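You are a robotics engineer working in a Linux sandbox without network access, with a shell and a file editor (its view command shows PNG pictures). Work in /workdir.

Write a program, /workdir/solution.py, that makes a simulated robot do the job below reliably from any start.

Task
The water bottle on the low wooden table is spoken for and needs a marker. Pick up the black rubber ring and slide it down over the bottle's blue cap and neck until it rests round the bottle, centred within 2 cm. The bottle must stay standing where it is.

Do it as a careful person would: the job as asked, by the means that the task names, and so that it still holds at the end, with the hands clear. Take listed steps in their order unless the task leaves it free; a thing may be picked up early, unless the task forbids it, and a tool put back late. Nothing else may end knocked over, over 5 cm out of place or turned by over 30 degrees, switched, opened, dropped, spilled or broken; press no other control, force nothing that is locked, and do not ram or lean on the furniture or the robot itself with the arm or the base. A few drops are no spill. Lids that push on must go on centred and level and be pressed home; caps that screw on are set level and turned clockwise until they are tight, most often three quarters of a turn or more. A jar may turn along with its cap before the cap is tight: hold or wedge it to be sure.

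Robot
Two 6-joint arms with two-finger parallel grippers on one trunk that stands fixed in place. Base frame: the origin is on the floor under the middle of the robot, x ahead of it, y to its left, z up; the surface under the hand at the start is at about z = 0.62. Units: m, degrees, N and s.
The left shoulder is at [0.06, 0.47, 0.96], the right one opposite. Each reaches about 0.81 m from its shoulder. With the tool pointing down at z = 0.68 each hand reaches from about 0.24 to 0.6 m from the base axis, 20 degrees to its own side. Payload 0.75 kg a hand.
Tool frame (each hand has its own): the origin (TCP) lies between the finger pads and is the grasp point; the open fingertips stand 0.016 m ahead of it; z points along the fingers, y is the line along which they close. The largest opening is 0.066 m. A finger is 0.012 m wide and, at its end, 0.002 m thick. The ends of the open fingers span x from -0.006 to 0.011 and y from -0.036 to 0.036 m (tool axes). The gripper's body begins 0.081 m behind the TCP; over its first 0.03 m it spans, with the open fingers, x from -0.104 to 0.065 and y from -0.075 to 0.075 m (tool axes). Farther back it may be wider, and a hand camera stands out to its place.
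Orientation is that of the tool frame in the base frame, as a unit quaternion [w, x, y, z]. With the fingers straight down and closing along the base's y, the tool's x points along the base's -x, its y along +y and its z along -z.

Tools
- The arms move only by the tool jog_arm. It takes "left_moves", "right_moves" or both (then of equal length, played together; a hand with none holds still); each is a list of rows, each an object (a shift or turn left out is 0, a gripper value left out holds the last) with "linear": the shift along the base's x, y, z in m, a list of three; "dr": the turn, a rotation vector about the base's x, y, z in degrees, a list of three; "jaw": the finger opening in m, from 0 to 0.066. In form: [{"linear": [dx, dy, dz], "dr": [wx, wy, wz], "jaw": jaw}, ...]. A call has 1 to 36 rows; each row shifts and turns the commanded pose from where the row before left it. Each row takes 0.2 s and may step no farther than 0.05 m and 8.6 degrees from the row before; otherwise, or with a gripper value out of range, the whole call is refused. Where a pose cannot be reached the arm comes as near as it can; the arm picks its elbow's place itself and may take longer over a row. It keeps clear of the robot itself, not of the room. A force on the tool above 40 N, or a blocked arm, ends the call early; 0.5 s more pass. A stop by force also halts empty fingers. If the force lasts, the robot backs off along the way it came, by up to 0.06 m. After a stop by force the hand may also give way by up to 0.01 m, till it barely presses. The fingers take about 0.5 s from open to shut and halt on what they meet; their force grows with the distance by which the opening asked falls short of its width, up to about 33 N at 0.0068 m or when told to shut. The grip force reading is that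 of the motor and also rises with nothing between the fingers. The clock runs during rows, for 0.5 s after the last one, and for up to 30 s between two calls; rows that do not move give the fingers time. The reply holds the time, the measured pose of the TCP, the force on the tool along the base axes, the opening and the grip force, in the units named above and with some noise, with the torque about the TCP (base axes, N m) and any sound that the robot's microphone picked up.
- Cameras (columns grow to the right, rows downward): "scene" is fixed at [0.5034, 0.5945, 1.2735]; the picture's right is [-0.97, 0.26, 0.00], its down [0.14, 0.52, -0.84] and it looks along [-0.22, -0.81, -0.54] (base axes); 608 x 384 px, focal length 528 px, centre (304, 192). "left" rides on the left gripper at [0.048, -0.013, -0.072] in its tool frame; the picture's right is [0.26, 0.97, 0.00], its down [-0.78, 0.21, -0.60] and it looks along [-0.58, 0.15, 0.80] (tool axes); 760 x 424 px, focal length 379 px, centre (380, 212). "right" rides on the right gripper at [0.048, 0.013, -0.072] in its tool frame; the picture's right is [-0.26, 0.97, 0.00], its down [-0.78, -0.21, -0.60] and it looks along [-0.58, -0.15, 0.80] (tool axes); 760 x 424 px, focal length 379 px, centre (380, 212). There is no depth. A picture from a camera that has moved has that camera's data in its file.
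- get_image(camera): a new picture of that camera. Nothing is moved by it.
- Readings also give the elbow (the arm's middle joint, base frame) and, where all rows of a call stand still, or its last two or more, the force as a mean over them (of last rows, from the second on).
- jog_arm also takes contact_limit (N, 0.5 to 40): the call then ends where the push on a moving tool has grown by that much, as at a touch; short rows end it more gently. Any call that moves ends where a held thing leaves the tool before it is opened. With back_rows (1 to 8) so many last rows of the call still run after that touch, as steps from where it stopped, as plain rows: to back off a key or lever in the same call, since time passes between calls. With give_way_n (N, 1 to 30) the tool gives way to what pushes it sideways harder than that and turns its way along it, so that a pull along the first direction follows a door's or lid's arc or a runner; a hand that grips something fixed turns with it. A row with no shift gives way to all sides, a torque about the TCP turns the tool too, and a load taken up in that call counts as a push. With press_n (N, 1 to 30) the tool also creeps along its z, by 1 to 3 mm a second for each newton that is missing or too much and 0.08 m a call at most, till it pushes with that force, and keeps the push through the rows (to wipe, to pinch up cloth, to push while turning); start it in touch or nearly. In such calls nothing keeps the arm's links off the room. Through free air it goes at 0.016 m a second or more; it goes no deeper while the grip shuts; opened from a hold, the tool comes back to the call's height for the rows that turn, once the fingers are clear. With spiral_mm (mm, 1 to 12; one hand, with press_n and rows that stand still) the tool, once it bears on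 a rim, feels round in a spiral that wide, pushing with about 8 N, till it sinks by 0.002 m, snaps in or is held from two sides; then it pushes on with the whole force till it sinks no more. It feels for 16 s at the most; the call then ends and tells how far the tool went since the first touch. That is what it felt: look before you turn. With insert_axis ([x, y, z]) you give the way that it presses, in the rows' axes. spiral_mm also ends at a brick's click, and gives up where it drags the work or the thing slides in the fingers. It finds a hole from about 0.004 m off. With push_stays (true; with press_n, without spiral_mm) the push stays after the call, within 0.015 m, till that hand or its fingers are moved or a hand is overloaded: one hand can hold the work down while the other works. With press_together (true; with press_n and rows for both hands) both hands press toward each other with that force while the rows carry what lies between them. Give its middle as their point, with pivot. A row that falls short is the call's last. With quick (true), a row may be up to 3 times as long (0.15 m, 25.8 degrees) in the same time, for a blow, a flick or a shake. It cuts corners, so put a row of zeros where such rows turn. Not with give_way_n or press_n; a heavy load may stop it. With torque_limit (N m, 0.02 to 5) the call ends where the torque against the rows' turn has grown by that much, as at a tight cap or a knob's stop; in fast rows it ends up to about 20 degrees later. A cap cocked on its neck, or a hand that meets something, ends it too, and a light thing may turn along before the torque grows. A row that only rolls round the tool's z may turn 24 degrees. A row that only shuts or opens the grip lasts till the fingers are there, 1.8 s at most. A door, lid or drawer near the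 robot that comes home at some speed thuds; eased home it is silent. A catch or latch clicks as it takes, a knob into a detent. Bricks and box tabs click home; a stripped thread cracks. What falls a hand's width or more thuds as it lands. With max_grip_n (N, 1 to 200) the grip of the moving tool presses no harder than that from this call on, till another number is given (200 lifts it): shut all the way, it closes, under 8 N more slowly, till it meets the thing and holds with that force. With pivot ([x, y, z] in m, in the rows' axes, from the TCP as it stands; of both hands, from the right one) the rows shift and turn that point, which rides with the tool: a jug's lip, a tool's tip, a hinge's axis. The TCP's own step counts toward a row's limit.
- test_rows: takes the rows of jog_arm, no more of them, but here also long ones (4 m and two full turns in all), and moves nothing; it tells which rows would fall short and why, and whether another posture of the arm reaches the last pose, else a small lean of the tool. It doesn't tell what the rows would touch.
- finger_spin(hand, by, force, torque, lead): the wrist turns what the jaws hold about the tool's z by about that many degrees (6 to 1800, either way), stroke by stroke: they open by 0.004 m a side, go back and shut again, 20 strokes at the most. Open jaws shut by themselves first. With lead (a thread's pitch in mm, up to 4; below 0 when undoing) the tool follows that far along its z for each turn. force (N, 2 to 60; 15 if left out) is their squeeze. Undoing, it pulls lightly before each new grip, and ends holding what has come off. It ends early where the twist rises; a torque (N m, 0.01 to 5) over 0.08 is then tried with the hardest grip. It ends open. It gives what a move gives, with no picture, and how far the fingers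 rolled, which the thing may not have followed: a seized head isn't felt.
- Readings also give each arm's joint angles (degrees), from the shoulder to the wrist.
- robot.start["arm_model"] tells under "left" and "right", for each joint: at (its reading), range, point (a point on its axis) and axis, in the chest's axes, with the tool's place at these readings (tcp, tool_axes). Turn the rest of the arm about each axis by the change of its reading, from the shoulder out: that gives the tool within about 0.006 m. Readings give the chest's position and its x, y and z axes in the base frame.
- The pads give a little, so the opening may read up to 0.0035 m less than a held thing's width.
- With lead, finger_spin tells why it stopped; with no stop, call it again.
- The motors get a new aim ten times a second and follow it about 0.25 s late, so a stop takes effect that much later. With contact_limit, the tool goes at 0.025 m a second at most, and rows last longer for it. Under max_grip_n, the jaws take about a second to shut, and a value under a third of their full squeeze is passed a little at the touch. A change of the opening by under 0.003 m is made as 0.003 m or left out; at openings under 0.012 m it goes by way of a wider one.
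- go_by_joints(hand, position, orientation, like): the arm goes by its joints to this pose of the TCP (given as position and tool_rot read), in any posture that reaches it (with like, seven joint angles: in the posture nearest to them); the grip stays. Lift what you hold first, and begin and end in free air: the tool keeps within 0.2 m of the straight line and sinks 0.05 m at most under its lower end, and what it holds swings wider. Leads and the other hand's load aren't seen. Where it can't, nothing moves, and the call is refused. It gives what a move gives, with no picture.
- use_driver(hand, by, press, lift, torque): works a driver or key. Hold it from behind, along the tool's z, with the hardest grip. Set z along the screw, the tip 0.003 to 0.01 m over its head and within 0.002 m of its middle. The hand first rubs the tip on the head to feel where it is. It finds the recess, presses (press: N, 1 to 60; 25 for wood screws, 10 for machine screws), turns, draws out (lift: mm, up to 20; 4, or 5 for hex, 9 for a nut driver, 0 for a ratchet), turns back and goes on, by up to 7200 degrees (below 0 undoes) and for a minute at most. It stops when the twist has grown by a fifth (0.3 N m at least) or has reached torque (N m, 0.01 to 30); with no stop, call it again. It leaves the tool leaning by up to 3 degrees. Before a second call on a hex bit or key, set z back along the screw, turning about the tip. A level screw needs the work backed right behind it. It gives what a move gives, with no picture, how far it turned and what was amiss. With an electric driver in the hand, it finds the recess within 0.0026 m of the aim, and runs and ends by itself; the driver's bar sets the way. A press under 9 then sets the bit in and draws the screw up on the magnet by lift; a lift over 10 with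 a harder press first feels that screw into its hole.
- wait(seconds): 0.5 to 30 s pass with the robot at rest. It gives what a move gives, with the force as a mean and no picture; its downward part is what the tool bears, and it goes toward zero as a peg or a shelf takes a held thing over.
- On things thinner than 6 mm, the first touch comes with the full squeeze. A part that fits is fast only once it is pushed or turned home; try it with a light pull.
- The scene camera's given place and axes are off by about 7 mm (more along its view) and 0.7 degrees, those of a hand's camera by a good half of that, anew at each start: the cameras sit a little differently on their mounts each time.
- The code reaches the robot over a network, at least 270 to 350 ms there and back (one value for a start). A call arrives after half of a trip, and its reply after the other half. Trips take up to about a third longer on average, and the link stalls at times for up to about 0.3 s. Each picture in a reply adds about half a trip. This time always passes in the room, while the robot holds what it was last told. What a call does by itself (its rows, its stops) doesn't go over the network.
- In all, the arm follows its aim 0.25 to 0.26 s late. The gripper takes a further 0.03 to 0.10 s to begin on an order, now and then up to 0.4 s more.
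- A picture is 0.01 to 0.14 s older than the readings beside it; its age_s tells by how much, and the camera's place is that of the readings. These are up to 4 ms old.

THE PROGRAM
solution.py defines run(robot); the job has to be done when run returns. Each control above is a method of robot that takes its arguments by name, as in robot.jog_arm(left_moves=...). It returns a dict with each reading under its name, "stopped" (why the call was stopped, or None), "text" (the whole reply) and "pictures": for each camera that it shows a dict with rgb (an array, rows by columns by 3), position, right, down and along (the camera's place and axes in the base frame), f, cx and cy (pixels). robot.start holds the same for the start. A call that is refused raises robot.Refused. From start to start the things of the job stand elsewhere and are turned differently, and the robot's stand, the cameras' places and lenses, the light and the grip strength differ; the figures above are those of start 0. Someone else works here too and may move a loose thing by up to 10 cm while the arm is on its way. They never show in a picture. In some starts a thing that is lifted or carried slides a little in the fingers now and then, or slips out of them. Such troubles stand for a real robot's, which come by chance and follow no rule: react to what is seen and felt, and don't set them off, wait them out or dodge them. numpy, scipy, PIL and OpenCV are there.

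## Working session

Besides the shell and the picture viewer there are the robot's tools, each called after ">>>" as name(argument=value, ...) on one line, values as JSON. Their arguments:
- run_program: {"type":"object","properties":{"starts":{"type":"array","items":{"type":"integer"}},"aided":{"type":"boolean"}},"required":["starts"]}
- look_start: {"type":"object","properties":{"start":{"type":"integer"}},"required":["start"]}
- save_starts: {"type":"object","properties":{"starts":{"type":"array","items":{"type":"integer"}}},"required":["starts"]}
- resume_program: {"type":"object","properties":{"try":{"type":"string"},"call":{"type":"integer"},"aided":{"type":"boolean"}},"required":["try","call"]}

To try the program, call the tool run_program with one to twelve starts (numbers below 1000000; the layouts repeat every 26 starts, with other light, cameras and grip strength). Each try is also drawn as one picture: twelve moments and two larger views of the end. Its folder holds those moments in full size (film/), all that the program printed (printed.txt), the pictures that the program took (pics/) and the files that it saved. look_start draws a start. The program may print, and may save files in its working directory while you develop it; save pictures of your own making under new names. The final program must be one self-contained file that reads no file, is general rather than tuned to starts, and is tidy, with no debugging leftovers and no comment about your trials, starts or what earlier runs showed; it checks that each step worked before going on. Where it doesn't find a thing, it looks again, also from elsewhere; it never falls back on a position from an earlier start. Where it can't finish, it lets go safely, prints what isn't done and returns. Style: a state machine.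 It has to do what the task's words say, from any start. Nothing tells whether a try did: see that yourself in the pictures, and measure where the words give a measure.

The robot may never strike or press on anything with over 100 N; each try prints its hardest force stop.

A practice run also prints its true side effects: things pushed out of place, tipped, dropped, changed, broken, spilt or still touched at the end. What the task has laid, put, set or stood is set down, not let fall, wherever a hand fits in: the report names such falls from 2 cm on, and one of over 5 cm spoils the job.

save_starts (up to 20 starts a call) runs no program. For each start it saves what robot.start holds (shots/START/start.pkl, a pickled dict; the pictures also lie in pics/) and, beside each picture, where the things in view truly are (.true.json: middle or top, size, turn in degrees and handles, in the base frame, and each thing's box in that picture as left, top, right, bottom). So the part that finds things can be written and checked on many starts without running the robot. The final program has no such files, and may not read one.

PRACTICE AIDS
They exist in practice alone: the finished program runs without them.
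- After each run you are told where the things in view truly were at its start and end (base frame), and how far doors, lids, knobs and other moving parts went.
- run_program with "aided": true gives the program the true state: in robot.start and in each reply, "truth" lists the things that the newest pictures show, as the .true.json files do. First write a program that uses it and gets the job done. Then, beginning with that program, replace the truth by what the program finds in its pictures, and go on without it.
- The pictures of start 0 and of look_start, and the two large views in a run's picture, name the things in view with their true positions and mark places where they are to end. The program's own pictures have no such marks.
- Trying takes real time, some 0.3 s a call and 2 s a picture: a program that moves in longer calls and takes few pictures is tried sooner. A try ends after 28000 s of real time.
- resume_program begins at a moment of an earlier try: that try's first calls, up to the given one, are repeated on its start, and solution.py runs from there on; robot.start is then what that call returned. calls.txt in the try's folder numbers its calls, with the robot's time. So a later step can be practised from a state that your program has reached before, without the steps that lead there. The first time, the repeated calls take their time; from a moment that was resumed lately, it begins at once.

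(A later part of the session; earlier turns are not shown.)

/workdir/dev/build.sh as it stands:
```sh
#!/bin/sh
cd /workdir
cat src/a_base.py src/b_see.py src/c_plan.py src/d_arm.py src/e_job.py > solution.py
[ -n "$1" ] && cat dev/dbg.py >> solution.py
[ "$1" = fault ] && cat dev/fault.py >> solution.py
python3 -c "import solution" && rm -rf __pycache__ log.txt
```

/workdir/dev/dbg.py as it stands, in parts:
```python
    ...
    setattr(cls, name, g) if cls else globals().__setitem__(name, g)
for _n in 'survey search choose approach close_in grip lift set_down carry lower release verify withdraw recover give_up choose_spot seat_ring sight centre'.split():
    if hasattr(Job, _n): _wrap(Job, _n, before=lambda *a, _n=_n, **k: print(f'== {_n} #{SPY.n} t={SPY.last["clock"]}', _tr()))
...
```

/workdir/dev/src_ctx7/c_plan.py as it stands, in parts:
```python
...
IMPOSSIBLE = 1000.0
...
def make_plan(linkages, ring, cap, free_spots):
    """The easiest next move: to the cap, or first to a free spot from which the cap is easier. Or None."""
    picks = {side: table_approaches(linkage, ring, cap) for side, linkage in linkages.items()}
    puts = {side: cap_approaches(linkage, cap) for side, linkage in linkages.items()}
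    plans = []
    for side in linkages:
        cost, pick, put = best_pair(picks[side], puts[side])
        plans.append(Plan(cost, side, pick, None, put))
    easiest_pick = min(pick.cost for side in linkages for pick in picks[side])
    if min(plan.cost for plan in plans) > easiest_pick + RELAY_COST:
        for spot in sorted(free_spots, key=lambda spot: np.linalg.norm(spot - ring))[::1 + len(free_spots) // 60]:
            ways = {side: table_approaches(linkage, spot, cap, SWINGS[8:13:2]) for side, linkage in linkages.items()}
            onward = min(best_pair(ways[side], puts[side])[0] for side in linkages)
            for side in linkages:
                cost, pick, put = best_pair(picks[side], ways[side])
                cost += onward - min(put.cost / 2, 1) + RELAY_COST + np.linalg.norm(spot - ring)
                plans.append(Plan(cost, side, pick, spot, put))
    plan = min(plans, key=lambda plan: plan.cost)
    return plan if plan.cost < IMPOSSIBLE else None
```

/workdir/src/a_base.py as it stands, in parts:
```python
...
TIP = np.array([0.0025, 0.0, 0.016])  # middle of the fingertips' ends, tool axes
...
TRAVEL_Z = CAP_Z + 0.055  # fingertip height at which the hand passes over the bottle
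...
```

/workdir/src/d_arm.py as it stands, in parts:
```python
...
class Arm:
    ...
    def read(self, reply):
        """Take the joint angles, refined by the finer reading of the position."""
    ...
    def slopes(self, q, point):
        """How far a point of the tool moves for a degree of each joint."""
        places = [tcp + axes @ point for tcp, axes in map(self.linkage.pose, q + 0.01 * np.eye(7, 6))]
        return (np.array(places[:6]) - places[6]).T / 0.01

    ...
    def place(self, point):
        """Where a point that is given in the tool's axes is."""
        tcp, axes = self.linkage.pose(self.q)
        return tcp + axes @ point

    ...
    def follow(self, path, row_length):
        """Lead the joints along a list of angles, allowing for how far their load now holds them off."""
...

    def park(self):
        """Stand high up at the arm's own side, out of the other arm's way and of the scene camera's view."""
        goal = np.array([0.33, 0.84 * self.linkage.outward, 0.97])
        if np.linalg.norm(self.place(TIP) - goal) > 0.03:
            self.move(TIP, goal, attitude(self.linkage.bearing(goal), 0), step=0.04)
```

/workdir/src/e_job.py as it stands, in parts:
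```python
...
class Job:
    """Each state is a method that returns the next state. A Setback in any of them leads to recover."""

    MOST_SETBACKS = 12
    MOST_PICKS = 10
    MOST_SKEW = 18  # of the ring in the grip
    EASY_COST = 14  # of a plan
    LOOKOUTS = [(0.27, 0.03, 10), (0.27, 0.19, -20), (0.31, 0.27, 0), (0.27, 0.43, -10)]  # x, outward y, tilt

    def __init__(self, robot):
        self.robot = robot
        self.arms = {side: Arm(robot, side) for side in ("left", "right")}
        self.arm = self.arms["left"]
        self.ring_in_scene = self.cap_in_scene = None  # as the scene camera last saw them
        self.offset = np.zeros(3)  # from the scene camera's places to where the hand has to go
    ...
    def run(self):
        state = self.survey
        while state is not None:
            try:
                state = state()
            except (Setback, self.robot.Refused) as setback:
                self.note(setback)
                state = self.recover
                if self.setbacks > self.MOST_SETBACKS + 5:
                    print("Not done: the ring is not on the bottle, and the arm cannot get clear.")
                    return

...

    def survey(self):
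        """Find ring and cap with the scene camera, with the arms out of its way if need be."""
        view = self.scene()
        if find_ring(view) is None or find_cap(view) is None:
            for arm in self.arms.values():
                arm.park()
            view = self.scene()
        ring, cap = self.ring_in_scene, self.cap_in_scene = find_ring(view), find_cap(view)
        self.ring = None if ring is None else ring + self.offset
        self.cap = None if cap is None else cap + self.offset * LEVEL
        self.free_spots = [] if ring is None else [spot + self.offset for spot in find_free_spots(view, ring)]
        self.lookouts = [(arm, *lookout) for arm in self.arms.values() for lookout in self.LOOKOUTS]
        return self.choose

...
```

```bash
cd /workdir; python3 - <<'E'
def sub(f,a,b):
    s=open(f).read(); assert s.count(a)==1,(f,a,s.count(a)); open(f,'w').write(s.replace(a,b))
sub('src/d_arm.py','''    def park(self):
''','''    def bend(self):
        """A nearly straight arm reads its shoulder's friction as a large force, so bend it by the elbow alone."""
        room = (TRAVEL_Z - 0.01 - self.place(TIP)[2]) / self.slopes(self.q, TIP)[2, 2]
        angle = min(30 - self.q[2], room)
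        if angle > 2:
            self.follow(self.q + np.outer([0.5, 0.75, 1.0], [0, 0, angle, 0, 0, 0]), 0.015)

    def park(self):
''')
sub('src/e_job.py','''        state = self.survey
        while''','''        state = self.get_ready
        while''')
sub('src/e_job.py','''    def survey(self):
''','''    def get_ready(self):
        """Bend an arm that stands stretched out."""
        for arm in self.arms.values():
            arm.bend()
        return self.survey

    def survey(self):
''')
sub('src/c_plan.py','''    """The easiest next move: to the cap, or first to a free spot from which the cap is easier. Or None."""
''','''    """The easiest next move: to the cap, or first to a free spot from which the cap is easier. Or None.

    Its cost is counted from that of the easiest pick, which no plan can avoid.
    """
''')
sub('src/c_plan.py','''    return plan if plan.cost < IMPOSSIBLE else None
''','''    return plan._replace(cost=plan.cost - easiest_pick) if plan.cost < IMPOSSIBLE else None
''')
sub('src/e_job.py','EASY_COST = 14 ','EASY_COST = 13 ')
E
sed -i 's/survey search choose/get_ready survey search choose/' dev/dbg.py; sh dev/build.sh dev
```

```text
(no output)
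```

>>> run_program(starts=[75,1025,1018,1046,1036,1038,1039,1023,1012,1008,1051,1057])

```text
start 75: the program ran to its end; ended at 152 s after 99 calls; force stops 1, the hardest at 40 N; side effects: none; picture: runs/047_start75/film.png
truly, at the start (base frame, m): rubber sealing ring middle [0.365, 0.075, 0.623], turned 25.0 degrees; water bottle middle [0.303, 0.319, 0.733], turned 91.0 degrees; copper washer middle [0.41, -0.051, 0.622], turned 90.0 degrees
truly, at the end (base frame, m): rubber sealing ring middle [0.305, 0.318, 0.849], turned 46.0 degrees; water bottle middle [0.303, 0.319, 0.733], turned 91.0 degrees; napkin middle [0.349, 0.9, 0.622], its own corners [[0.479, 0.839, 0.621], [0.477, 0.845, 0.622], [0.471, 0.841, 0.623], [0.469, 0.837, 0.624]], 26% lying open
   plan left c0.0 yaw -54 tilt -2.5 spot None
Setback: the right arm was stopped: stopped in row 4 (right hand): the force on the tool passed its limit at 40 N (the readings are from after the stop); the commanded po
   plan left c0.0 yaw -54 tilt -2.5 spot None
   RELEASE miss [ 0.51 -0.07  0.55] seatings 5 q [-33.37  15.43 114.72   3.61  55.34  -4.5 ]
   SEATED [ 2.05 -0.76 -0.66] in tool [-2.2   0.39  0.48] normal [-9.96 -1.63] q 0.84 
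The ring rests on the cap, 2 mm off the bottle's axis and 10 degrees off level. Its hole is narrower than the cap, so it has not gone down the neck.
end 99 151.7

start 1025: the program ran to its end; ended at 104 s after 58 calls; force stops 0; side effects: none; picture: runs/047_start1025/film.png
truly, at the start (base frame, m): rubber sealing ring middle [0.346, 0.005, 0.623], turned 155.0 degrees; water bottle middle [0.42, 0.41, 0.733], turned 156.0 degrees; copper washer middle [0.46, -0.076, 0.622], turned 90.0 degrees
truly, at the end (base frame, m): rubber sealing ring middle [0.42, 0.409, 0.849], turned -153.0 degrees; water bottle middle [0.42, 0.41, 0.733], turned 156.0 degrees; napkin middle [0.399, 0.9, 0.622], its own corners [[0.529, 0.839, 0.621], [0.527, 0.845, 0.622], [0.521, 0.841, 0.623], [0.519, 0.837, 0.624]], 26% lying open
   plan left c0.4 yaw -58 tilt 7.5 spot None
   RELEASE miss [0.32 0.22 1.52] seatings 1 q [ -9.87  21.63 105.2    1.41  49.08  -1.5 ]
   SEATED [ 0.15 -0.73 -0.65] in tool [-0.22 -0.7   0.67] normal [-1.19 -1.03] q 0.91 
The ring rests on the cap, 1 mm off the bottle's axis and 2 degrees off level. Its hole is narrower than the cap, so it has not gone down the neck.
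end 58 103.3

start 1018: the program ran to its end; ended at 98 s after 56 calls; force stops 0; side effects: none; picture: runs/047_start1018/film.png
truly, at the start (base frame, m): rubber sealing ring middle [0.312, 0.096, 0.623], turned -128.0 degrees; water bottle middle [0.281, 0.175, 0.733], turned 70.0 degrees; copper washer middle [0.41, -0.077, 0.622], turned 90.0 degrees
truly, at the end (base frame, m): rubber sealing ring middle [0.284, 0.172, 0.847], turned -143.0 degrees; water bottle middle [0.281, 0.175, 0.733], turned 70.0 degrees
   plan left c0.0 yaw -39 tilt -17.5 spot None
   RELEASE miss [ 0.19 -0.21  1.53] seatings 1 q [-54.24  37.49  82.83   3.28  79.88  -3.5 ]
   SEATED [ 2.89 -2.85 -1.78] in tool [-4.39  0.55  0.22] normal [-22.91   3.34] q 0.80 
The ring rests on the cap, 4 mm off the bottle's axis and 24 degrees off level. Its hole is narrower than the cap, so it has not gone down the neck.
end 56 97.4

start 1046: the program ran to its end; ended at 183 s after 118 calls; force stops 0; side effects: none; picture: runs/047_start1046/film.png
truly, at the start (base frame, m): rubber sealing ring middle [0.474, 0.153, 0.623], turned 143.0 degrees; water bottle middle [0.397, 0.176, 0.733], turned 6.0 degrees; copper washer middle [0.46, -0.129, 0.622], turned 90.0 degrees
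truly, at the end (base frame, m): rubber sealing ring middle [0.398, 0.175, 0.848], turned 100.0 degrees; water bottle middle [0.397, 0.176, 0.733], turned 6.0 degrees
   plan left c0.0 yaw 9 tilt -7.5 spot None
Setback: the plan does not suit the place where the ring truly lies.
   plan left c0.0 yaw 7 tilt -5.0 spot None
   RELEASE miss [ 0.1  -0.25  0.15] seatings 6 q [-40.93  41.93  72.8   -1.21  72.31  -1.1 ]
   SEATED [ 0.67 -1.29 -1.35] in tool [-1.53 -0.6   1.13] normal [-8.72 -2.99] q 0.88 
The ring rests on the cap, 1 mm off the bottle's axis and 9 degrees off level. Its hole is narrower than the cap, so it has not gone down the neck.
end 118 181.9

start 1036: the program ran to its end; ended at 202 s after 115 calls; force stops 0; side effects: none; picture: runs/047_start1036/film.png
truly, at the start (base frame, m): rubber sealing ring middle [0.38, 0.047, 0.623], turned -119.0 degrees; water bottle middle [0.474, 0.005, 0.733], turned 8.0 degrees; copper washer middle [0.446, 0.3, 0.622], turned -90.0 degrees
truly, at the end (base frame, m): rubber sealing ring middle [0.472, 0.005, 0.848], turned -70.0 degrees; water bottle middle [0.474, 0.005, 0.733], turned 8.0 degrees; napkin middle [0.351, -0.8, 0.622], its own corners [[0.221, -0.739, 0.621], [0.223, -0.745, 0.622], [0.229, -0.741, 0.623], [0.231, -0.737, 0.624]], 26% lying open
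   plan left c4.6 yaw -97 tilt 22.5 spot None
   RELEASE miss [-0.08 -0.42  1.2 ] seatings 5 q [-48.72  60.02  41.65   2.99  60.08  -0.7 ]
   SEATED [-1.72  0.05 -2.68] in tool [ 2.04 -1.26  2.1 ] normal [13.64 -6.04] q 0.75 
The ring rests on the cap, 2 mm off the bottle's axis and 15 degrees off level. Its hole is narrower than the cap, so it has not gone down the neck.
end 115 201.3

start 1038: the program ran to its end; ended at 262 s after 163 calls; force stops 0; side effects: none; picture: runs/047_start1038/film.png
truly, at the start (base frame, m): rubber sealing ring middle [0.36, -0.075, 0.623], turned -37.0 degrees; water bottle middle [0.411, 0.364, 0.733], turned -16.0 degrees
truly, at the end (base frame, m): rubber sealing ring middle [0.412, 0.365, 0.849], turned 44.0 degrees; water bottle middle [0.411, 0.364, 0.733], turned -16.0 degrees; napkin middle [0.399, 0.9, 0.622], its own corners [[0.529, 0.839, 0.621], [0.527, 0.845, 0.622], [0.521, 0.841, 0.623], [0.519, 0.837, 0.624]], 26% lying open
   plan right c5.0 yaw 52 tilt 7.5 spot [0.31 0.01 0.62]
Setback: the plan does not suit the place where the ring truly lies.
   plan right c5.3 yaw 23 tilt 15.0 spot [0.33 0.03 0.62]
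   plan left c0.0 yaw -54 tilt 0.0 spot None
Setback: the plan does not suit the place where the ring truly lies.
   plan left c0.0 yaw -58 tilt 2.5 spot None
Setback: the bottle is not where it was.
   RELEASE miss [0.03 0.04 1.01] seatings 5 q [-17.5   25.09 100.18   1.8   55.81  -2.8 ]
   SEATED [ 1.18  0.3  -0.51] in tool [-1.06  0.61  0.5 ] normal [-2.67  4.9 ] q 0.87 
The ring rests on the cap, 1 mm off the bottle's axis and 6 degrees off level. Its hole is narrower than the cap, so it has not gone down the neck.
end 163 261.6

start 1039: the program ran to its end; ended at 115 s after 67 calls; force stops 0; side effects: none; picture: runs/047_start1039/film.png
truly, at the start (base frame, m): rubber sealing ring middle [0.569, -0.138, 0.623], turned 132.0 degrees; water bottle middle [0.301, 0.151, 0.733], turned 45.0 degrees; copper washer middle [0.46, -0.242, 0.622], turned 90.0 degrees
truly, at the end (base frame, m): rubber sealing ring middle [0.301, 0.148, 0.848], turned -177.0 degrees; water bottle middle [0.301, 0.151, 0.733], turned 45.0 degrees; napkin middle [0.399, 0.95, 0.622], its own corners [[0.529, 0.889, 0.621], [0.527, 0.895, 0.622], [0.521, 0.891, 0.623], [0.519, 0.887, 0.624]], 26% lying open
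   plan right c7.2 yaw 18 tilt 30.0 spot None
   RELEASE miss [0.31 0.19 0.87] seatings 2 q [71.11 63.49 37.63 -6.7  48.02  4.9 ]
   SEATED [-0.46 -2.1  -2.89] in tool [ 3.3  -0.38  1.4 ] normal [21.92 -5.72] q 0.68 
The ring rests on the cap, 2 mm off the bottle's axis and 23 degrees off level. Its hole is narrower than the cap, so it has not gone down the neck.
end 67 114.8

start 1023: the program ran to its end; ended at 126 s after 80 calls; force stops 0; side effects: none; picture: runs/047_start1023/film.png
truly, at the start (base frame, m): rubber sealing ring middle [0.35, 0.002, 0.623], turned 135.0 degrees; water bottle middle [0.4, 0.184, 0.733], turned -10.0 degrees
truly, at the end (base frame, m): rubber sealing ring middle [0.402, 0.183, 0.849], turned 151.0 degrees; water bottle middle [0.4, 0.184, 0.733], turned -10.0 degrees; napkin middle [0.349, 0.9, 0.622], its own corners [[0.479, 0.839, 0.621], [0.477, 0.845, 0.622], [0.471, 0.841, 0.623], [0.469, 0.837, 0.624]], 26% lying open
   plan left c0.3 yaw -58 tilt 5.0 spot None
Setback: the plan does not suit the place where the ring truly lies.
   plan left c1.1 yaw -57 tilt 12.5 spot None
   RELEASE miss [ 0.25 -0.42  0.69] seatings 3 q [-39.11  32.53  89.15   0.8   51.57  -1.6 ]
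   SEATED [ 1.19 -1.4  -0.72] in tool [-1.62 -0.37  1.06] normal [-4.77 -0.37] q 0.93 
The ring rests on the cap, 2 mm off the bottle's axis and 5 degrees off level. Its hole is narrower than the cap, so it has not gone down the neck.
end 80 125.9

start 1012: the program ran to its end; ended at 195 s after 113 calls; force stops 0; side effects: none; picture: runs/047_start1012/film.png
truly, at the start (base frame, m): rubber sealing ring middle [0.36, -0.075, 0.623], turned -37.0 degrees; water bottle middle [0.411, 0.364, 0.733], turned -16.0 degrees; copper washer middle [0.46, -0.104, 0.622], turned 90.0 degrees
truly, at the end (base frame, m): rubber sealing ring middle [0.41, 0.365, 0.848], turned 11.0 degrees; water bottle middle [0.411, 0.364, 0.733], turned -16.0 degrees; napkin middle [0.399, 0.9, 0.622], its own corners [[0.529, 0.839, 0.621], [0.527, 0.845, 0.622], [0.521, 0.841, 0.623], [0.519, 0.837, 0.624]], 26% lying open
   plan right c5.0 yaw 54 tilt 10.0 spot [0.33 0.01 0.62]
   plan left c0.3 yaw -60 tilt 5.0 spot None
   RELEASE miss [0.07 0.11 0.46] seatings 2 q [-17.1   22.82 103.3    1.1   51.62  -0.9 ]
   SEATED [ 0.13  1.24 -2.92] in tool [0.4  1.2  2.91] normal [6.2 5.6] q 0.85 
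The ring rests on the cap, 1 mm off the bottle's axis and 8 degrees off level. Its hole is narrower than the cap, so it has not gone down the neck.
end 113 194.5

start 1008: the program ran to its end; ended at 179 s after 115 calls; force stops 0; side effects: none; picture: runs/047_start1008/film.png
truly, at the start (base frame, m): rubber sealing ring middle [0.288, 0.015, 0.623], turned -98.0 degrees; water bottle middle [0.499, 0.095, 0.733], turned 108.0 degrees; copper washer middle [0.374, -0.25, 0.622], turned 90.0 degrees
truly, at the end (base frame, m): rubber sealing ring middle [0.498, 0.095, 0.849], turned -46.0 degrees; water bottle middle [0.499, 0.095, 0.733], turned 108.0 degrees; napkin middle [0.449, 0.85, 0.622], its own corners [[0.579, 0.789, 0.621], [0.577, 0.795, 0.622], [0.571, 0.791, 0.623], [0.569, 0.787, 0.624]], 26% lying open
   plan left c2.3 yaw -91 tilt 15.0 spot None
   RELEASE miss [-0.52 -0.17  0.02] seatings 6 q [-40.    51.4   55.94  -2.9   57.06   1.2 ]
   SEATED [-0.65 -0.53 -1.5 ] in tool [ 0.49 -0.84  1.41] normal [ 3.96 -1.45] q 0.88 
The ring rests on the cap, 1 mm off the bottle's axis and 4 degrees off level. Its hole is narrower than the cap, so it has not gone down the neck.
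end 115 178.1

start 1051: the program ran to its end; ended at 104 s after 62 calls; force stops 0; side effects: none; picture: runs/047_start1051/film.png
truly, at the start (base frame, m): rubber sealing ring middle [0.346, 0.005, 0.623], turned 155.0 degrees; water bottle middle [0.42, 0.41, 0.733], turned 156.0 degrees; copper washer middle [0.46, -0.076, 0.622], turned 90.0 degrees
truly, at the end (base frame, m): rubber sealing ring middle [0.421, 0.41, 0.849], turned -153.0 degrees; water bottle middle [0.42, 0.41, 0.733], turned 157.0 degrees; napkin middle [0.399, 0.9, 0.622], its own corners [[0.529, 0.839, 0.621], [0.527, 0.845, 0.622], [0.521, 0.841, 0.623], [0.519, 0.837, 0.624]], 26% lying open
   plan left c2.0 yaw -60 tilt 15.0 spot None
   RELEASE miss [ 0.31 -0.1   0.52] seatings 1 q [-10.59  18.15 111.45   3.5   38.78  -4.8 ]
   SEATED [ 1.03  0.16 -0.93] in tool [-0.76  0.29  1.13] normal [-2.7   2.75] q 0.90 
The ring rests on the cap, 1 mm off the bottle's axis and 4 degrees off level. Its hole is narrower than the cap, so it has not gone down the neck.
end 62 103.2

start 1057: the program ran to its end; ended at 212 s after 127 calls; force stops 0; side effects: none; picture: runs/047_start1057/film.png
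truly, at the start (base frame, m): rubber sealing ring middle [0.402, -0.145, 0.623], turned 146.0 degrees; water bottle middle [0.505, 0.045, 0.733], turned 61.0 degrees; copper washer middle [0.504, -0.25, 0.622], turned 90.0 degrees
truly, at the end (base frame, m): rubber sealing ring middle [0.506, 0.044, 0.848], turned -135.0 degrees; water bottle middle [0.505, 0.045, 0.733], turned 62.0 degrees
   plan right c9.1 yaw 42 tilt 5.0 spot [ 0.33 -0.01  0.62]
   plan left c3.0 yaw -91 tilt 17.5 spot None
   RELEASE miss [-0.42  0.17 -0.89] seatings 4 q [-40.84  59.32  41.28  -7.78  63.88   1.6 ]
   SEATED [ 0.82 -1.23 -1.61] in tool [-0.97 -0.41  1.92] normal [-5.87  2.04] q 0.91 
The ring rests on the cap, 1 mm off the bottle's axis and 6 degrees off level. Its hole is narrower than the cap, so it has not gone down the neck.
end 127 210.9
```

```bash
cd /workdir && cat dev/build.sh && ls -la src && sh dev/build.sh && wc solution.py && cat solution.py | sed -n 1,420p
```

```text
#!/bin/sh
cd /workdir
cat src/a_base.py src/b_see.py src/c_plan.py src/d_arm.py src/e_job.py > solution.py
[ -n "$1" ] && cat dev/dbg.py >> solution.py
[ "$1" = fault ] && cat dev/fault.py >> solution.py
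python3 -c "import solution" && rm -rf __pycache__ log.txt
total 76
drwxr-xr-x 2 agent agent  4096 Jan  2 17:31 .
drwxr-xr-x 8 agent agent  4096 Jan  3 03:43 ..
-rw-r--r-- 1 agent agent  3063 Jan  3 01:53 a_base.py
-rw-r--r-- 1 agent agent 17240 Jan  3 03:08 b_see.py
-rw-r--r-- 1 agent agent 10263 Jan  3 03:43 c_plan.py
-rw-r--r-- 1 agent agent  7677 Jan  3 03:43 d_arm.py
-rw-r--r-- 1 agent agent 23180 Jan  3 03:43 e_job.py
 1213  7571 61423 solution.py
"""Put the black rubber ring on the water bottle, level and centred on its blue cap.

The job is a state machine (class Job). The scene camera tells roughly where the ring and the cap
are. All fine work is done from the hand camera, which sees fingertips, ring and cap in one picture,
so that the errors of the arm's readings drop out. Lengths are in m and angles in degrees.
"""
from collections import namedtuple
from functools import partial

import cv2
import numpy as np
from scipy import ndimage
from scipy.optimize import least_squares
from scipy.spatial.transform import Rotation

UP = np.array([0.0, 0.0, 1.0])
LEVEL = np.array([1.0, 1.0, 0.0])
TABLE_Z = 0.62

RING_RADIUS = 0.0154  # of the wall's centre line
RING_HALF = 0.0025  # half the wall's width and height
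RING_CHAMFER = 0.0012
RING_WIDTH = 2 * (RING_RADIUS + RING_HALF)
RING_Z = TABLE_Z + RING_HALF

CAP_Z = TABLE_Z + 0.225  # height of the cap's upper rim
CAP_TOP_RADIUS, CAP_SKIRT_RADIUS, CAP_HEIGHT, CAP_SIDES = 0.0143, 0.0153, 0.0077, 10
SEAT_HEIGHT = 0.0043  # of the ring's middle over the rim, when the ring comes to bear

JAW_WIDE = 0.066
JAW_OPEN = 0.050
JAW_FREE = 0.0375  # just clear of the ring
JAW_HOLD = 0.0265  # the soft ring is held only once it is squashed this far
JAW_STEP = 0.0031  # the least change that the jaws make
TIP = np.array([0.0025, 0.0, 0.016])  # middle of the fingertips' ends, tool axes
TIP_HALF_WIDTH = 0.005
TIP_CLEARANCE = 0.001  # over the table, as the fingers close
TOUCH_FORCE = 3.0  # N, beyond what friction shows in free air

TRAVEL_Z = CAP_Z + 0.055  # fingertip height at which the hand passes over the bottle
HOVER = np.array([0.015, 0.0, -0.06])  # from a thing to the fingertips at the first close look, tool axes


def unit(v):
    return v / np.linalg.norm(v, axis=-1, keepdims=True)


def grid(*steps):
    return np.stack(np.meshgrid(*steps), -1).reshape(-1, len(steps))


def turn(axis, degrees):
    """Rotation matrices about 'x', 'y' or 'z', one for each angle."""
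    vector = np.multiply.outer(np.radians(degrees), np.eye(3)["xyz".index(axis)])
    return Rotation.from_rotvec(vector.reshape(-1, 3)).as_matrix().reshape(*np.shape(degrees), 3, 3)


def attitude(yaw, tilt):
    """Tool axes with the fingers down, their ends level, and tilted toward the heading yaw."""
    return turn("z", yaw) @ turn("y", 180.0 - np.asarray(tilt))


def angle_between(a, b):
    return np.degrees(np.arccos(np.clip(a @ b, -1, 1)))


def align(a, b):
    """The smallest rotation that takes direction a to direction b."""
    return Rotation.align_vectors(b, a)[0].as_matrix()


def rotation_vector(start, end):
    """The turn from one set of axes to another."""
    return Rotation.from_matrix(end @ start.T).as_rotvec(degrees=True)


def across(v, normal):
    """The part of v at right angles to the normal."""
    return v - normal * (v @ normal)


def frame(normal, y):
    """Axes whose z is the normal and whose y is as near to y as can be."""
    y = unit(across(y, normal))
    return np.column_stack([np.cross(y, normal), y, normal])


# ------------------------------------------------------------------ finding things in pictures

class View:
    """A picture with its camera. Points called local are in the camera's axes."""

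    def __init__(self, picture):
        self.rgb = np.asarray(picture["rgb"], np.float32)
        self.origin = np.array(picture["position"], float)
        self.axes = Rotation.from_matrix(
            np.column_stack([picture["right"], picture["down"], picture["along"]])).as_matrix()
        self.focal = picture["f"]
        self.centre = np.array([picture["cx"], picture["cy"]]) - 0.5

    def turn_about(self, pivot, rotation):
        self.origin = pivot + rotation @ (self.origin - pivot)
        self.axes = rotation @ self.axes

    def local(self, points):
        return (points - self.origin) @ self.axes

    def base(self, local):
        return self.origin + local @ self.axes.T

    def pixels(self, local):
        return local[..., :2] / np.maximum(local[..., 2:], 1e-3) * self.focal + self.centre

    def pixel_distance(self, a, b):
        return np.linalg.norm(self.pixels(a) - self.pixels(b))

    def ray(self, pixel):
        return np.append((pixel - self.centre) / self.focal, 1.0)

    def on_level(self, pixel, z):
        """Where a pixel's ray meets the height z, or None."""
        way = self.axes @ self.ray(pixel)
        distance = (z - self.origin[2]) / way[2] if way[2] < 0 else -1
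        return self.origin + distance * way if distance > 0 else None

    def sample(self, image, pixels):
        """An image's values at a grid of pixels, and which of these lie inside the picture."""
        inside = ((pixels >= 0) & (pixels <= np.array(image.shape[1::-1]) - 1)).all(-1)
        pixels = np.clip(pixels, -10, 1e4).astype(np.float32)
        return cv2.remap(image, pixels[..., 0], pixels[..., 1], cv2.INTER_CUBIC), inside


MAP_STEP = 0.0015
MAP = np.stack(np.meshgrid(np.arange(0.12, 0.78, MAP_STEP), np.arange(-0.6, 0.7, MAP_STEP), RING_Z,
                           indexing="ij"), -1)[:, :, 0]


def table_map(view):
    """The picture as seen straight down on the table, and which parts of that the camera sees."""
    return view.sample(view.rgb, view.pixels(view.local(MAP)))


def find_ring(view, least_score=0.72):
    """The place on the table of a black circle of the ring's size, lighter inside and out, or None."""
    top, seen = table_map(view)
    light = np.where(seen, np.log(np.clip(top[..., 0], 0, 255) + 12), np.nan).astype(np.float32)
    darkest = cv2.erode(np.where(seen, light, 9), np.ones((3, 3), np.uint8))

    def shifted(image, radius, angle):
        offset = np.round(radius / MAP_STEP * np.array([np.cos(angle), np.sin(angle)])).astype(int)
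        return np.roll(image, -offset, (0, 1))

    total, count = np.zeros(seen.shape), np.zeros(seen.shape)
    for angle in np.linspace(0, 2 * np.pi, 20, endpoint=False):
        around = np.minimum(shifted(light, 0.0235, angle), shifted(light, 0.006, angle))
        contrast = np.clip(around - shifted(darkest, RING_RADIUS, angle), -0.3, 0.9)
        total += np.nan_to_num(contrast)
        count += np.isfinite(contrast)
    score = ndimage.uniform_filter(total / np.maximum(count, 11), 3)
    best = np.unravel_index(score.argmax(), score.shape)
    return MAP[best].copy() if score[best] > least_score else None


def is_blue(colours):
    red, green, blue = np.moveaxis(colours, -1, 0)
    return (blue - red > np.minimum(0.25 * (blue + red) + 5, 60)) & (blue > 0.9 * green)


def shows_cap(view, place, hidden):
    """Whether the picture has the cap's colour around a place on its top, as far as that is not hidden."""
    steps = np.linspace(-0.009, 0.009, 13)
    pixels = view.pixels(view.local(place + grid(steps, steps, [0])[None]))
    colours, inside = view.sample(view.rgb, pixels)
    seen = inside & (view.sample(hidden, pixels)[0] < 0.5)
    return (is_blue(colours) & seen).sum() >= 0.4 * seen.sum()


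def find_cap(view):
    """The place of the cap: a blue spot of its size at its height, with a pale neck below. Or None."""
    labels, _ = ndimage.label(ndimage.binary_opening(is_blue(cv2.GaussianBlur(view.rgb, (0, 0), 0.8))))
    found = []
    for number, box in enumerate(ndimage.find_objects(labels), 1):
        rows, columns = np.nonzero(labels[box] == number)
        pixel = np.array([columns.mean() + box[1].start, rows.mean() + box[0].start])
        place = view.on_level(pixel, CAP_Z - 0.002)
        if place is None or not (0.15 < place[0] < 0.8 and abs(place[1]) < 0.7):
            continue
        radius = CAP_TOP_RADIUS * view.focal / view.local(place)[2]
        size = len(rows) / (np.pi * radius ** 2 * unit(view.origin - place)[2])
        body = place - np.linspace(0.03, 0.09, 7)[None, :, None] * UP
        colours, inside = view.sample(view.rgb, view.pixels(view.local(body)))
        pale = (colours[..., 2] > 0.8 * colours[..., 0]) & (colours.min(-1) > 70)
        if 0.45 < size < 2.2:
            found.append((abs(np.log(size)) + 1.5 * (inside & ~pale).mean(), place))
    misfit, place = min(found, key=lambda option: option[0], default=(np.inf, None))
    return np.array([place[0], place[1], CAP_Z]) if misfit < 1.4 else None


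def find_free_spots(view, ring):
    """Spots between the two arms that the picture shows to be bare table for 6 cm around."""
    top, seen = table_map(view)
    from_ring = np.linalg.norm(MAP - ring, axis=-1)
    beside_ring = seen & (from_ring > 0.035) & (from_ring < 0.06)
    if not beside_ring.any():
        return []
    tone = np.log(np.clip(cv2.blur(top, (3, 3)), 0, 255) + 10)
    tone -= np.median(tone[beside_ring], 0)
    wood = seen & (np.abs(tone.mean(-1)) < 0.45) & (np.abs(tone[..., 0] - tone[..., 1]) < 0.11)
    wood &= np.abs(tone[..., 0] - tone[..., 2]) < 0.3
    free = ndimage.distance_transform_edt(wood | (from_ring < 0.035)) * MAP_STEP > 0.06
    free &= (np.abs(MAP[..., 1]) < 0.3) & (MAP[..., 0] > 0.25) & (MAP[..., 0] < 0.52) & (from_ring > 0.04)
    return list(MAP[::14, ::14][free[::14, ::14]])


# ------------------------------------------------------------------ measuring ring, cap and fingertips

# A fitted thing, in the camera's axes. Quality is the share of its outline that the picture bears out.
Fit = namedtuple("Fit", "centre normal shape quality", defaults=((0.0, 0.0), 0.0))

# How firmly a fit keeps to its start, in pixels per unit: the normal's tilts about x and y, the shape's
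# numbers, the centre's height along the normal, its depth in the picture, and the common bias of all edges.
Stiffness = namedtuple("Stiffness", "tilts shape height depth bias", defaults=(1e4, 0, 0, 1))
RING_LYING = Stiffness(tilts=20)
RING_SQUEEZED = Stiffness(tilts=300, shape=1, height=5000)
RING_HELD = Stiffness(tilts=(2000, 20), shape=(1, 30), depth=1e5)
RING_SLID = Stiffness(tilts=(2000, 2))
RING_LOOSE = Stiffness(tilts=2)
CAP_FAR = Stiffness(tilts=30, shape=1, height=400, bias=30)
CAP_NEAR = Stiffness(tilts=1000, shape=1, height=400, bias=30)
CAP_COVERED = Stiffness(tilts=1e5, shape=100, height=1e4, bias=30)
FINGERS = Stiffness(tilts=60, shape=1e6, bias=30)

RING_SECTION = np.array([(a * r, b * h) for a in (-1, 1) for b in (-1, 1) for r, h in
                         ((RING_HALF, RING_HALF - RING_CHAMFER), (RING_HALF - RING_CHAMFER, RING_HALF))])
RING_SPOKES = np.linspace(0, 2 * np.pi, 80, endpoint=False)
FINGER_EDGES = np.array([[(0.0099, 0.0127, -0.025), (0.005, 0.0016, 0)], [(0.005, 0, 0), (-0.005, 0, 0)],
                         [(-0.005, 0, 0), (-0.0138, 0.0023, -0.025)]])  # from the middle of a finger's end
EDGE_STEP, EDGE_SIDE = 0.25, 8  # pixels between samples across an edge; samples to either side of it


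def outward_normals(tangents, points):
    normals = unit(tangents[:, ::-1] * [1, -1])
    return normals * np.sign(((points - points.mean(0)) * normals).sum())


def ring_outline(view, centre, axes, squash, slant):
    """Pixels of the ring's outer and inner edge, and their normals, which point away from the rubber.

    The ring is squashed by a share of its width, along a line that lies at a slant to the y axis.
    """
    spokes, line = np.column_stack([np.cos(RING_SPOKES), np.sin(RING_SPOKES)]), np.array([np.sin(slant), np.cos(slant)])
    spokes = (spokes - squash * np.outer(spokes @ line, line)) @ axes[:, :2].T
    middle = view.pixels(centre + RING_RADIUS * spokes)
    normals = outward_normals(np.roll(middle, -1, 0) - np.roll(middle, 1, 0), middle)
    corners = view.pixels(centre + spokes[:, None] * (RING_RADIUS + RING_SECTION[:, :1])
                          + RING_SECTION[:, 1:] * axes[:, 2])
    reach, each = (corners * normals[:, None]).sum(2), np.arange(len(spokes))
    return np.r_[corners[each, reach.argmax(1)], corners[each, reach.argmin(1)]], np.r_[normals, -normals]


def cap_outline(view, centre, axes, phase):
    """Pixels of the cap's upper rim, then of its lower rim, with their outward normals."""
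    angles = phase + np.arange(CAP_SIDES + 1) * 2 * np.pi / CAP_SIDES
    spokes = np.column_stack([np.cos(angles), np.sin(angles)]) @ axes[:, :2].T
    side, share = np.repeat(np.arange(CAP_SIDES), 6), np.tile(np.linspace(0.12, 0.88, 6), CAP_SIDES)[:, None]
    points, normals = [], []
    for radius, depth in ((CAP_TOP_RADIUS, 0), (CAP_SKIRT_RADIUS, CAP_HEIGHT)):
        corners = view.pixels(centre - depth * axes[:, 2] + radius * spokes)
        tangents = corners[side + 1] - corners[side]
        points.append(corners[side] + share * tangents)
        normals.append(outward_normals(tangents, points[-1]))
    return np.concatenate(points), np.concatenate(normals)


def finger_outline(view, centre, axes, opening):
    """Pixels of the edges of both fingers near their ends, with their outward normals."""
    points, normals = [], []
    for side in (-1, 1):
        for start, end in view.pixels(centre + ((FINGER_EDGES + [0, opening / 2, 0]) * [1, side, 1]) @ axes.T):
            points.append(np.linspace(start, end, 16)[2:-2])
            normals.append(np.tile(side * unit((end - start)[::-1] * [-1, 1]), (12, 1)))
    return np.concatenate(points), np.concatenate(normals)


def best_centre(view, image, centre, points, normals, shifts):
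    """Of an outline's shifted centres, the one at which the image rises most from inside to outside."""
    centres = centre + shifts
    scales = (centre[2] / centres[:, 2])[:, None, None]
    moved = view.pixels(centres)[:, None] + scales * (points - view.pixels(centre))
    (outer, seen), (inner, _) = (view.sample(image, moved + k * normals) for k in (3, -3))
    return centres[np.nansum(np.clip(outer - inner, -0.2, 0.5) * seen, 1).argmax()]


def nearest_edges(view, image, points, normals, reach, strength):
    """The strongest edge along each normal: its pixel, its strength, and the values before and behind it."""
    steps = np.arange(-reach - EDGE_SIDE * EDGE_STEP, reach + EDGE_SIDE * EDGE_STEP + 0.01, EDGE_STEP)
    values, inside = view.sample(image, points[:, None] + steps[:, None] * normals[:, None])
    score = strength(np.gradient(values, EDGE_STEP, axis=1))
    each, at = np.arange(len(points)), score[:, EDGE_SIDE:-EDGE_SIDE].argmax(1) + EDGE_SIDE
    before, peak, after = (score[each, at + k] for k in (-2, 0, 2))
    finer = np.clip((before - after) / np.minimum(before - 2 * peak + after, -1e-6), -2, 2) * EDGE_STEP
    edges = points + (steps[at] + finer)[:, None] * normals
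    return edges, peak * inside.all(1), values[each, at - EDGE_SIDE], values[each, at + EDGE_SIDE]


def fit_outline(outline, edges_of, start, y_axis, reaches, stiffness):
    """Fit a centre, a normal and a shape to edges, searching ever closer to the outline."""
    axes = frame(start.normal, y_axis)

    def pose(x):
        return x[:3], axes @ Rotation.from_rotvec([x[3], x[4], 0]).as_matrix(), *x[6:]

    def misfit(x):
        gaps = (((outline(*pose(x))[0] - edges) * normals).sum(1) + x[5])[usable]
        return np.r_[gaps / np.sqrt(1 + np.abs(gaps) / max(0.4, reach / 8)),
                     stiffness.height * (x[:3] - start.centre) @ start.normal,
                     stiffness.depth * (x[2] - start.centre[2]), x[3:5] * stiffness.tilts,
                     stiffness.bias * x[5], (x[6:] - start.shape) * stiffness.shape]

    x = np.r_[start.centre, 0, 0, 0, start.shape]
    scales = [0.001] * 3 + [0.02, 0.02, 0.5] + [0.02] * len(start.shape)
    for reach in reaches:
        points, normals = outline(*pose(x))
        edges, usable = edges_of(points, normals, reach)
        if usable.sum() < 12:
            return start._replace(quality=0.0)
        x = least_squares(misfit, x, x_scale=scales, max_nfev=15).x
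    borne_out = (np.abs(misfit(x)[:usable.sum()]) < 0.55).sum() / len(usable)
    return Fit(x[:3], pose(x)[1][:, 2], x[6:], borne_out)


def fit_ring(view, start, y_axis, reaches, stiffness):
    image = cv2.GaussianBlur(view.rgb.max(2), (0, 0), 0.6)

    def edges_of(points, normals, reach):
        edges, peak, rubber, beyond = nearest_edges(view, image, points, normals, reach, lambda slope: slope)
        return edges, (peak > 8) & (rubber < 110) & (beyond > 1.3 * rubber + 25)

    return fit_outline(partial(ring_outline, view), edges_of, start, y_axis, reaches, stiffness)


def hidden_pixels(view, ring, tips, axes, opening):
    """The pixels that the held ring and the fingers cover, and a few more. All is in the camera's axes."""
    hidden = np.zeros(view.rgb.shape[:2], np.uint8)
    rubber = ring_outline(view, ring.centre, frame(ring.normal, axes[:, 1]), *ring.shape)[0]
    cv2.fillPoly(hidden, [np.round(edge).astype(np.int32) for edge in np.split(rubber, 2)], 1)
    corners = np.concatenate([FINGER_EDGES[0], FINGER_EDGES[2]])
    corners[[0, 3]] += corners[[0, 3]] - corners[[1, 2]]
    for side in (-1, 1):
        finger = view.pixels(tips + ((corners + [0, opening / 2, 0]) * [1, side, 1]) @ axes.T)
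        cv2.fillPoly(hidden, [np.round(finger).astype(np.int32)], 1)
    return cv2.dilate(hidden, np.ones((7, 7), np.uint8)).astype(np.float32)


def fit_cap(view, start, y_axis, hidden, stiffness):
    """Measure the cap where it is not hidden. Its shape is the turn of its corners."""
    image = cv2.GaussianBlur(view.rgb, (0, 0), 0.6)
    upper = np.arange(12 * CAP_SIDES) < 6 * CAP_SIDES

    def strength(slope):
        right_way = np.where(upper[:, None], slope[..., 2] < slope[..., 0], slope.sum(2) > 0)
        return np.linalg.norm(slope, axis=2) * right_way

    def edges_of(points, normals, reach):
        edges, peak, within, beyond = nearest_edges(view, image, points, normals, reach, strength)
        skirt_shows = ((points - np.roll(points, len(points) // 2, 0)) * normals).sum(1) > 1.5
        usable = np.where(upper, within[:, 2] > within[:, 0] + 12, skirt_shows & (beyond[:, 0] > 80))
        return edges, usable & (peak > 6) & (view.sample(hidden, edges[None])[0][0] < 0.5)

    return fit_outline(partial(cap_outline, view), edges_of, start, y_axis, (6, 4, 2), stiffness)


def locate_cap(view, expected, within, y_axis, hidden, stiffness):
    """Search for the cap around the place where it is expected, and measure it."""
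    red, _, blue = np.moveaxis(cv2.GaussianBlur(view.rgb, (0, 0), 1.5), -1, 0)
    not_blue = np.where(hidden > 0.5, np.nan, -np.clip((blue - red) / (blue + red + 40), 0, 1))
    centre, normal, steps = view.local(expected), view.axes.T @ UP, np.linspace(-within, within, 55)
    points, normals = (part[:6 * CAP_SIDES] for part in cap_outline(view, centre, frame(normal, y_axis), 0))
    centre = best_centre(view, not_blue, centre, points, normals, grid(steps, steps, [0]) @ view.axes)
    fits = [fit_cap(view, Fit(centre, normal, [phase]), y_axis, hidden, stiffness)
            for phase in np.arange(3) * 2 * np.pi / (3 * CAP_SIDES)]
    return max(fits, key=lambda fit: fit.quality)


def locate_seated_ring(view, seat, y_axis):
    """Measure the ring on the cap, where it lies level or hangs over the rim to some side."""
    headings = turn("z", np.arange(0, 360, 45)) @ [1.0, 0.0, 0.0]
    poses = [(seat, UP)] + [(seat + out * heading - down * UP, unit(UP + slope * heading)) for heading in headings
                            for out, down, slope in ((0.004, 0.002, 0.5), (0.010, 0.007, 1.5))]
    fits = [fit_ring(view, Fit(view.local(centre), view.axes.T @ normal), y_axis, (14, 8, 4, 2), RING_LOOSE)
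            for centre, normal in poses]
    return max(fits, key=lambda fit: fit.quality - 0.003 * angle_between(view.axes @ fit.normal, UP))


def locate_fingertips(view, expected, axes, opening):
    """Search for the middle of the open fingertips' ends, and measure it."""
    image = cv2.GaussianBlur(view.rgb.max(2), (0, 0), 0.6)
    centre, axes, steps = view.local(expected), view.axes.T @ axes, np.linspace(-0.019, 0.019, 29)
    centre = best_centre(view, np.log(image + 10), centre, *finger_outline(view, centre, axes, opening),
                         grid(steps, steps, steps))

    def edges_of(points, normals, reach):
        edges, peak = nearest_edges(view, image, points, normals, reach, lambda slope: slope)[:2]
        return edges, peak > 6

    return fit_outline(partial(finger_outline, view), edges_of, Fit(centre, axes[:, 2], [opening]),
                       axes[:, 1], (8, 5, 3, 2), FINGERS)


# ------------------------------------------------------------------ kinematics and planning

class Linkage:
    """An arm's kinematics. Joints: pan, shoulder, elbow (0 is straight), roll, pitch, twist."""

    FLANGE = np.array([[0.0, 0.0, 1.0], [0.0, 1.0, 0.0], [-1.0, 0.0, 0.0]])
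    READINGS = [0, 1, 3, 4, 5, 6]
    LEAST_BEND = 18.0
    LEAST_MARGINS = np.array([3.0, 2.5, 8.0, 5.0, 3.0, 5.0])
    WANTED_MARGINS = np.array([12.0, 6.0, 30.0, 15.0, 12.0, 15.0])
```

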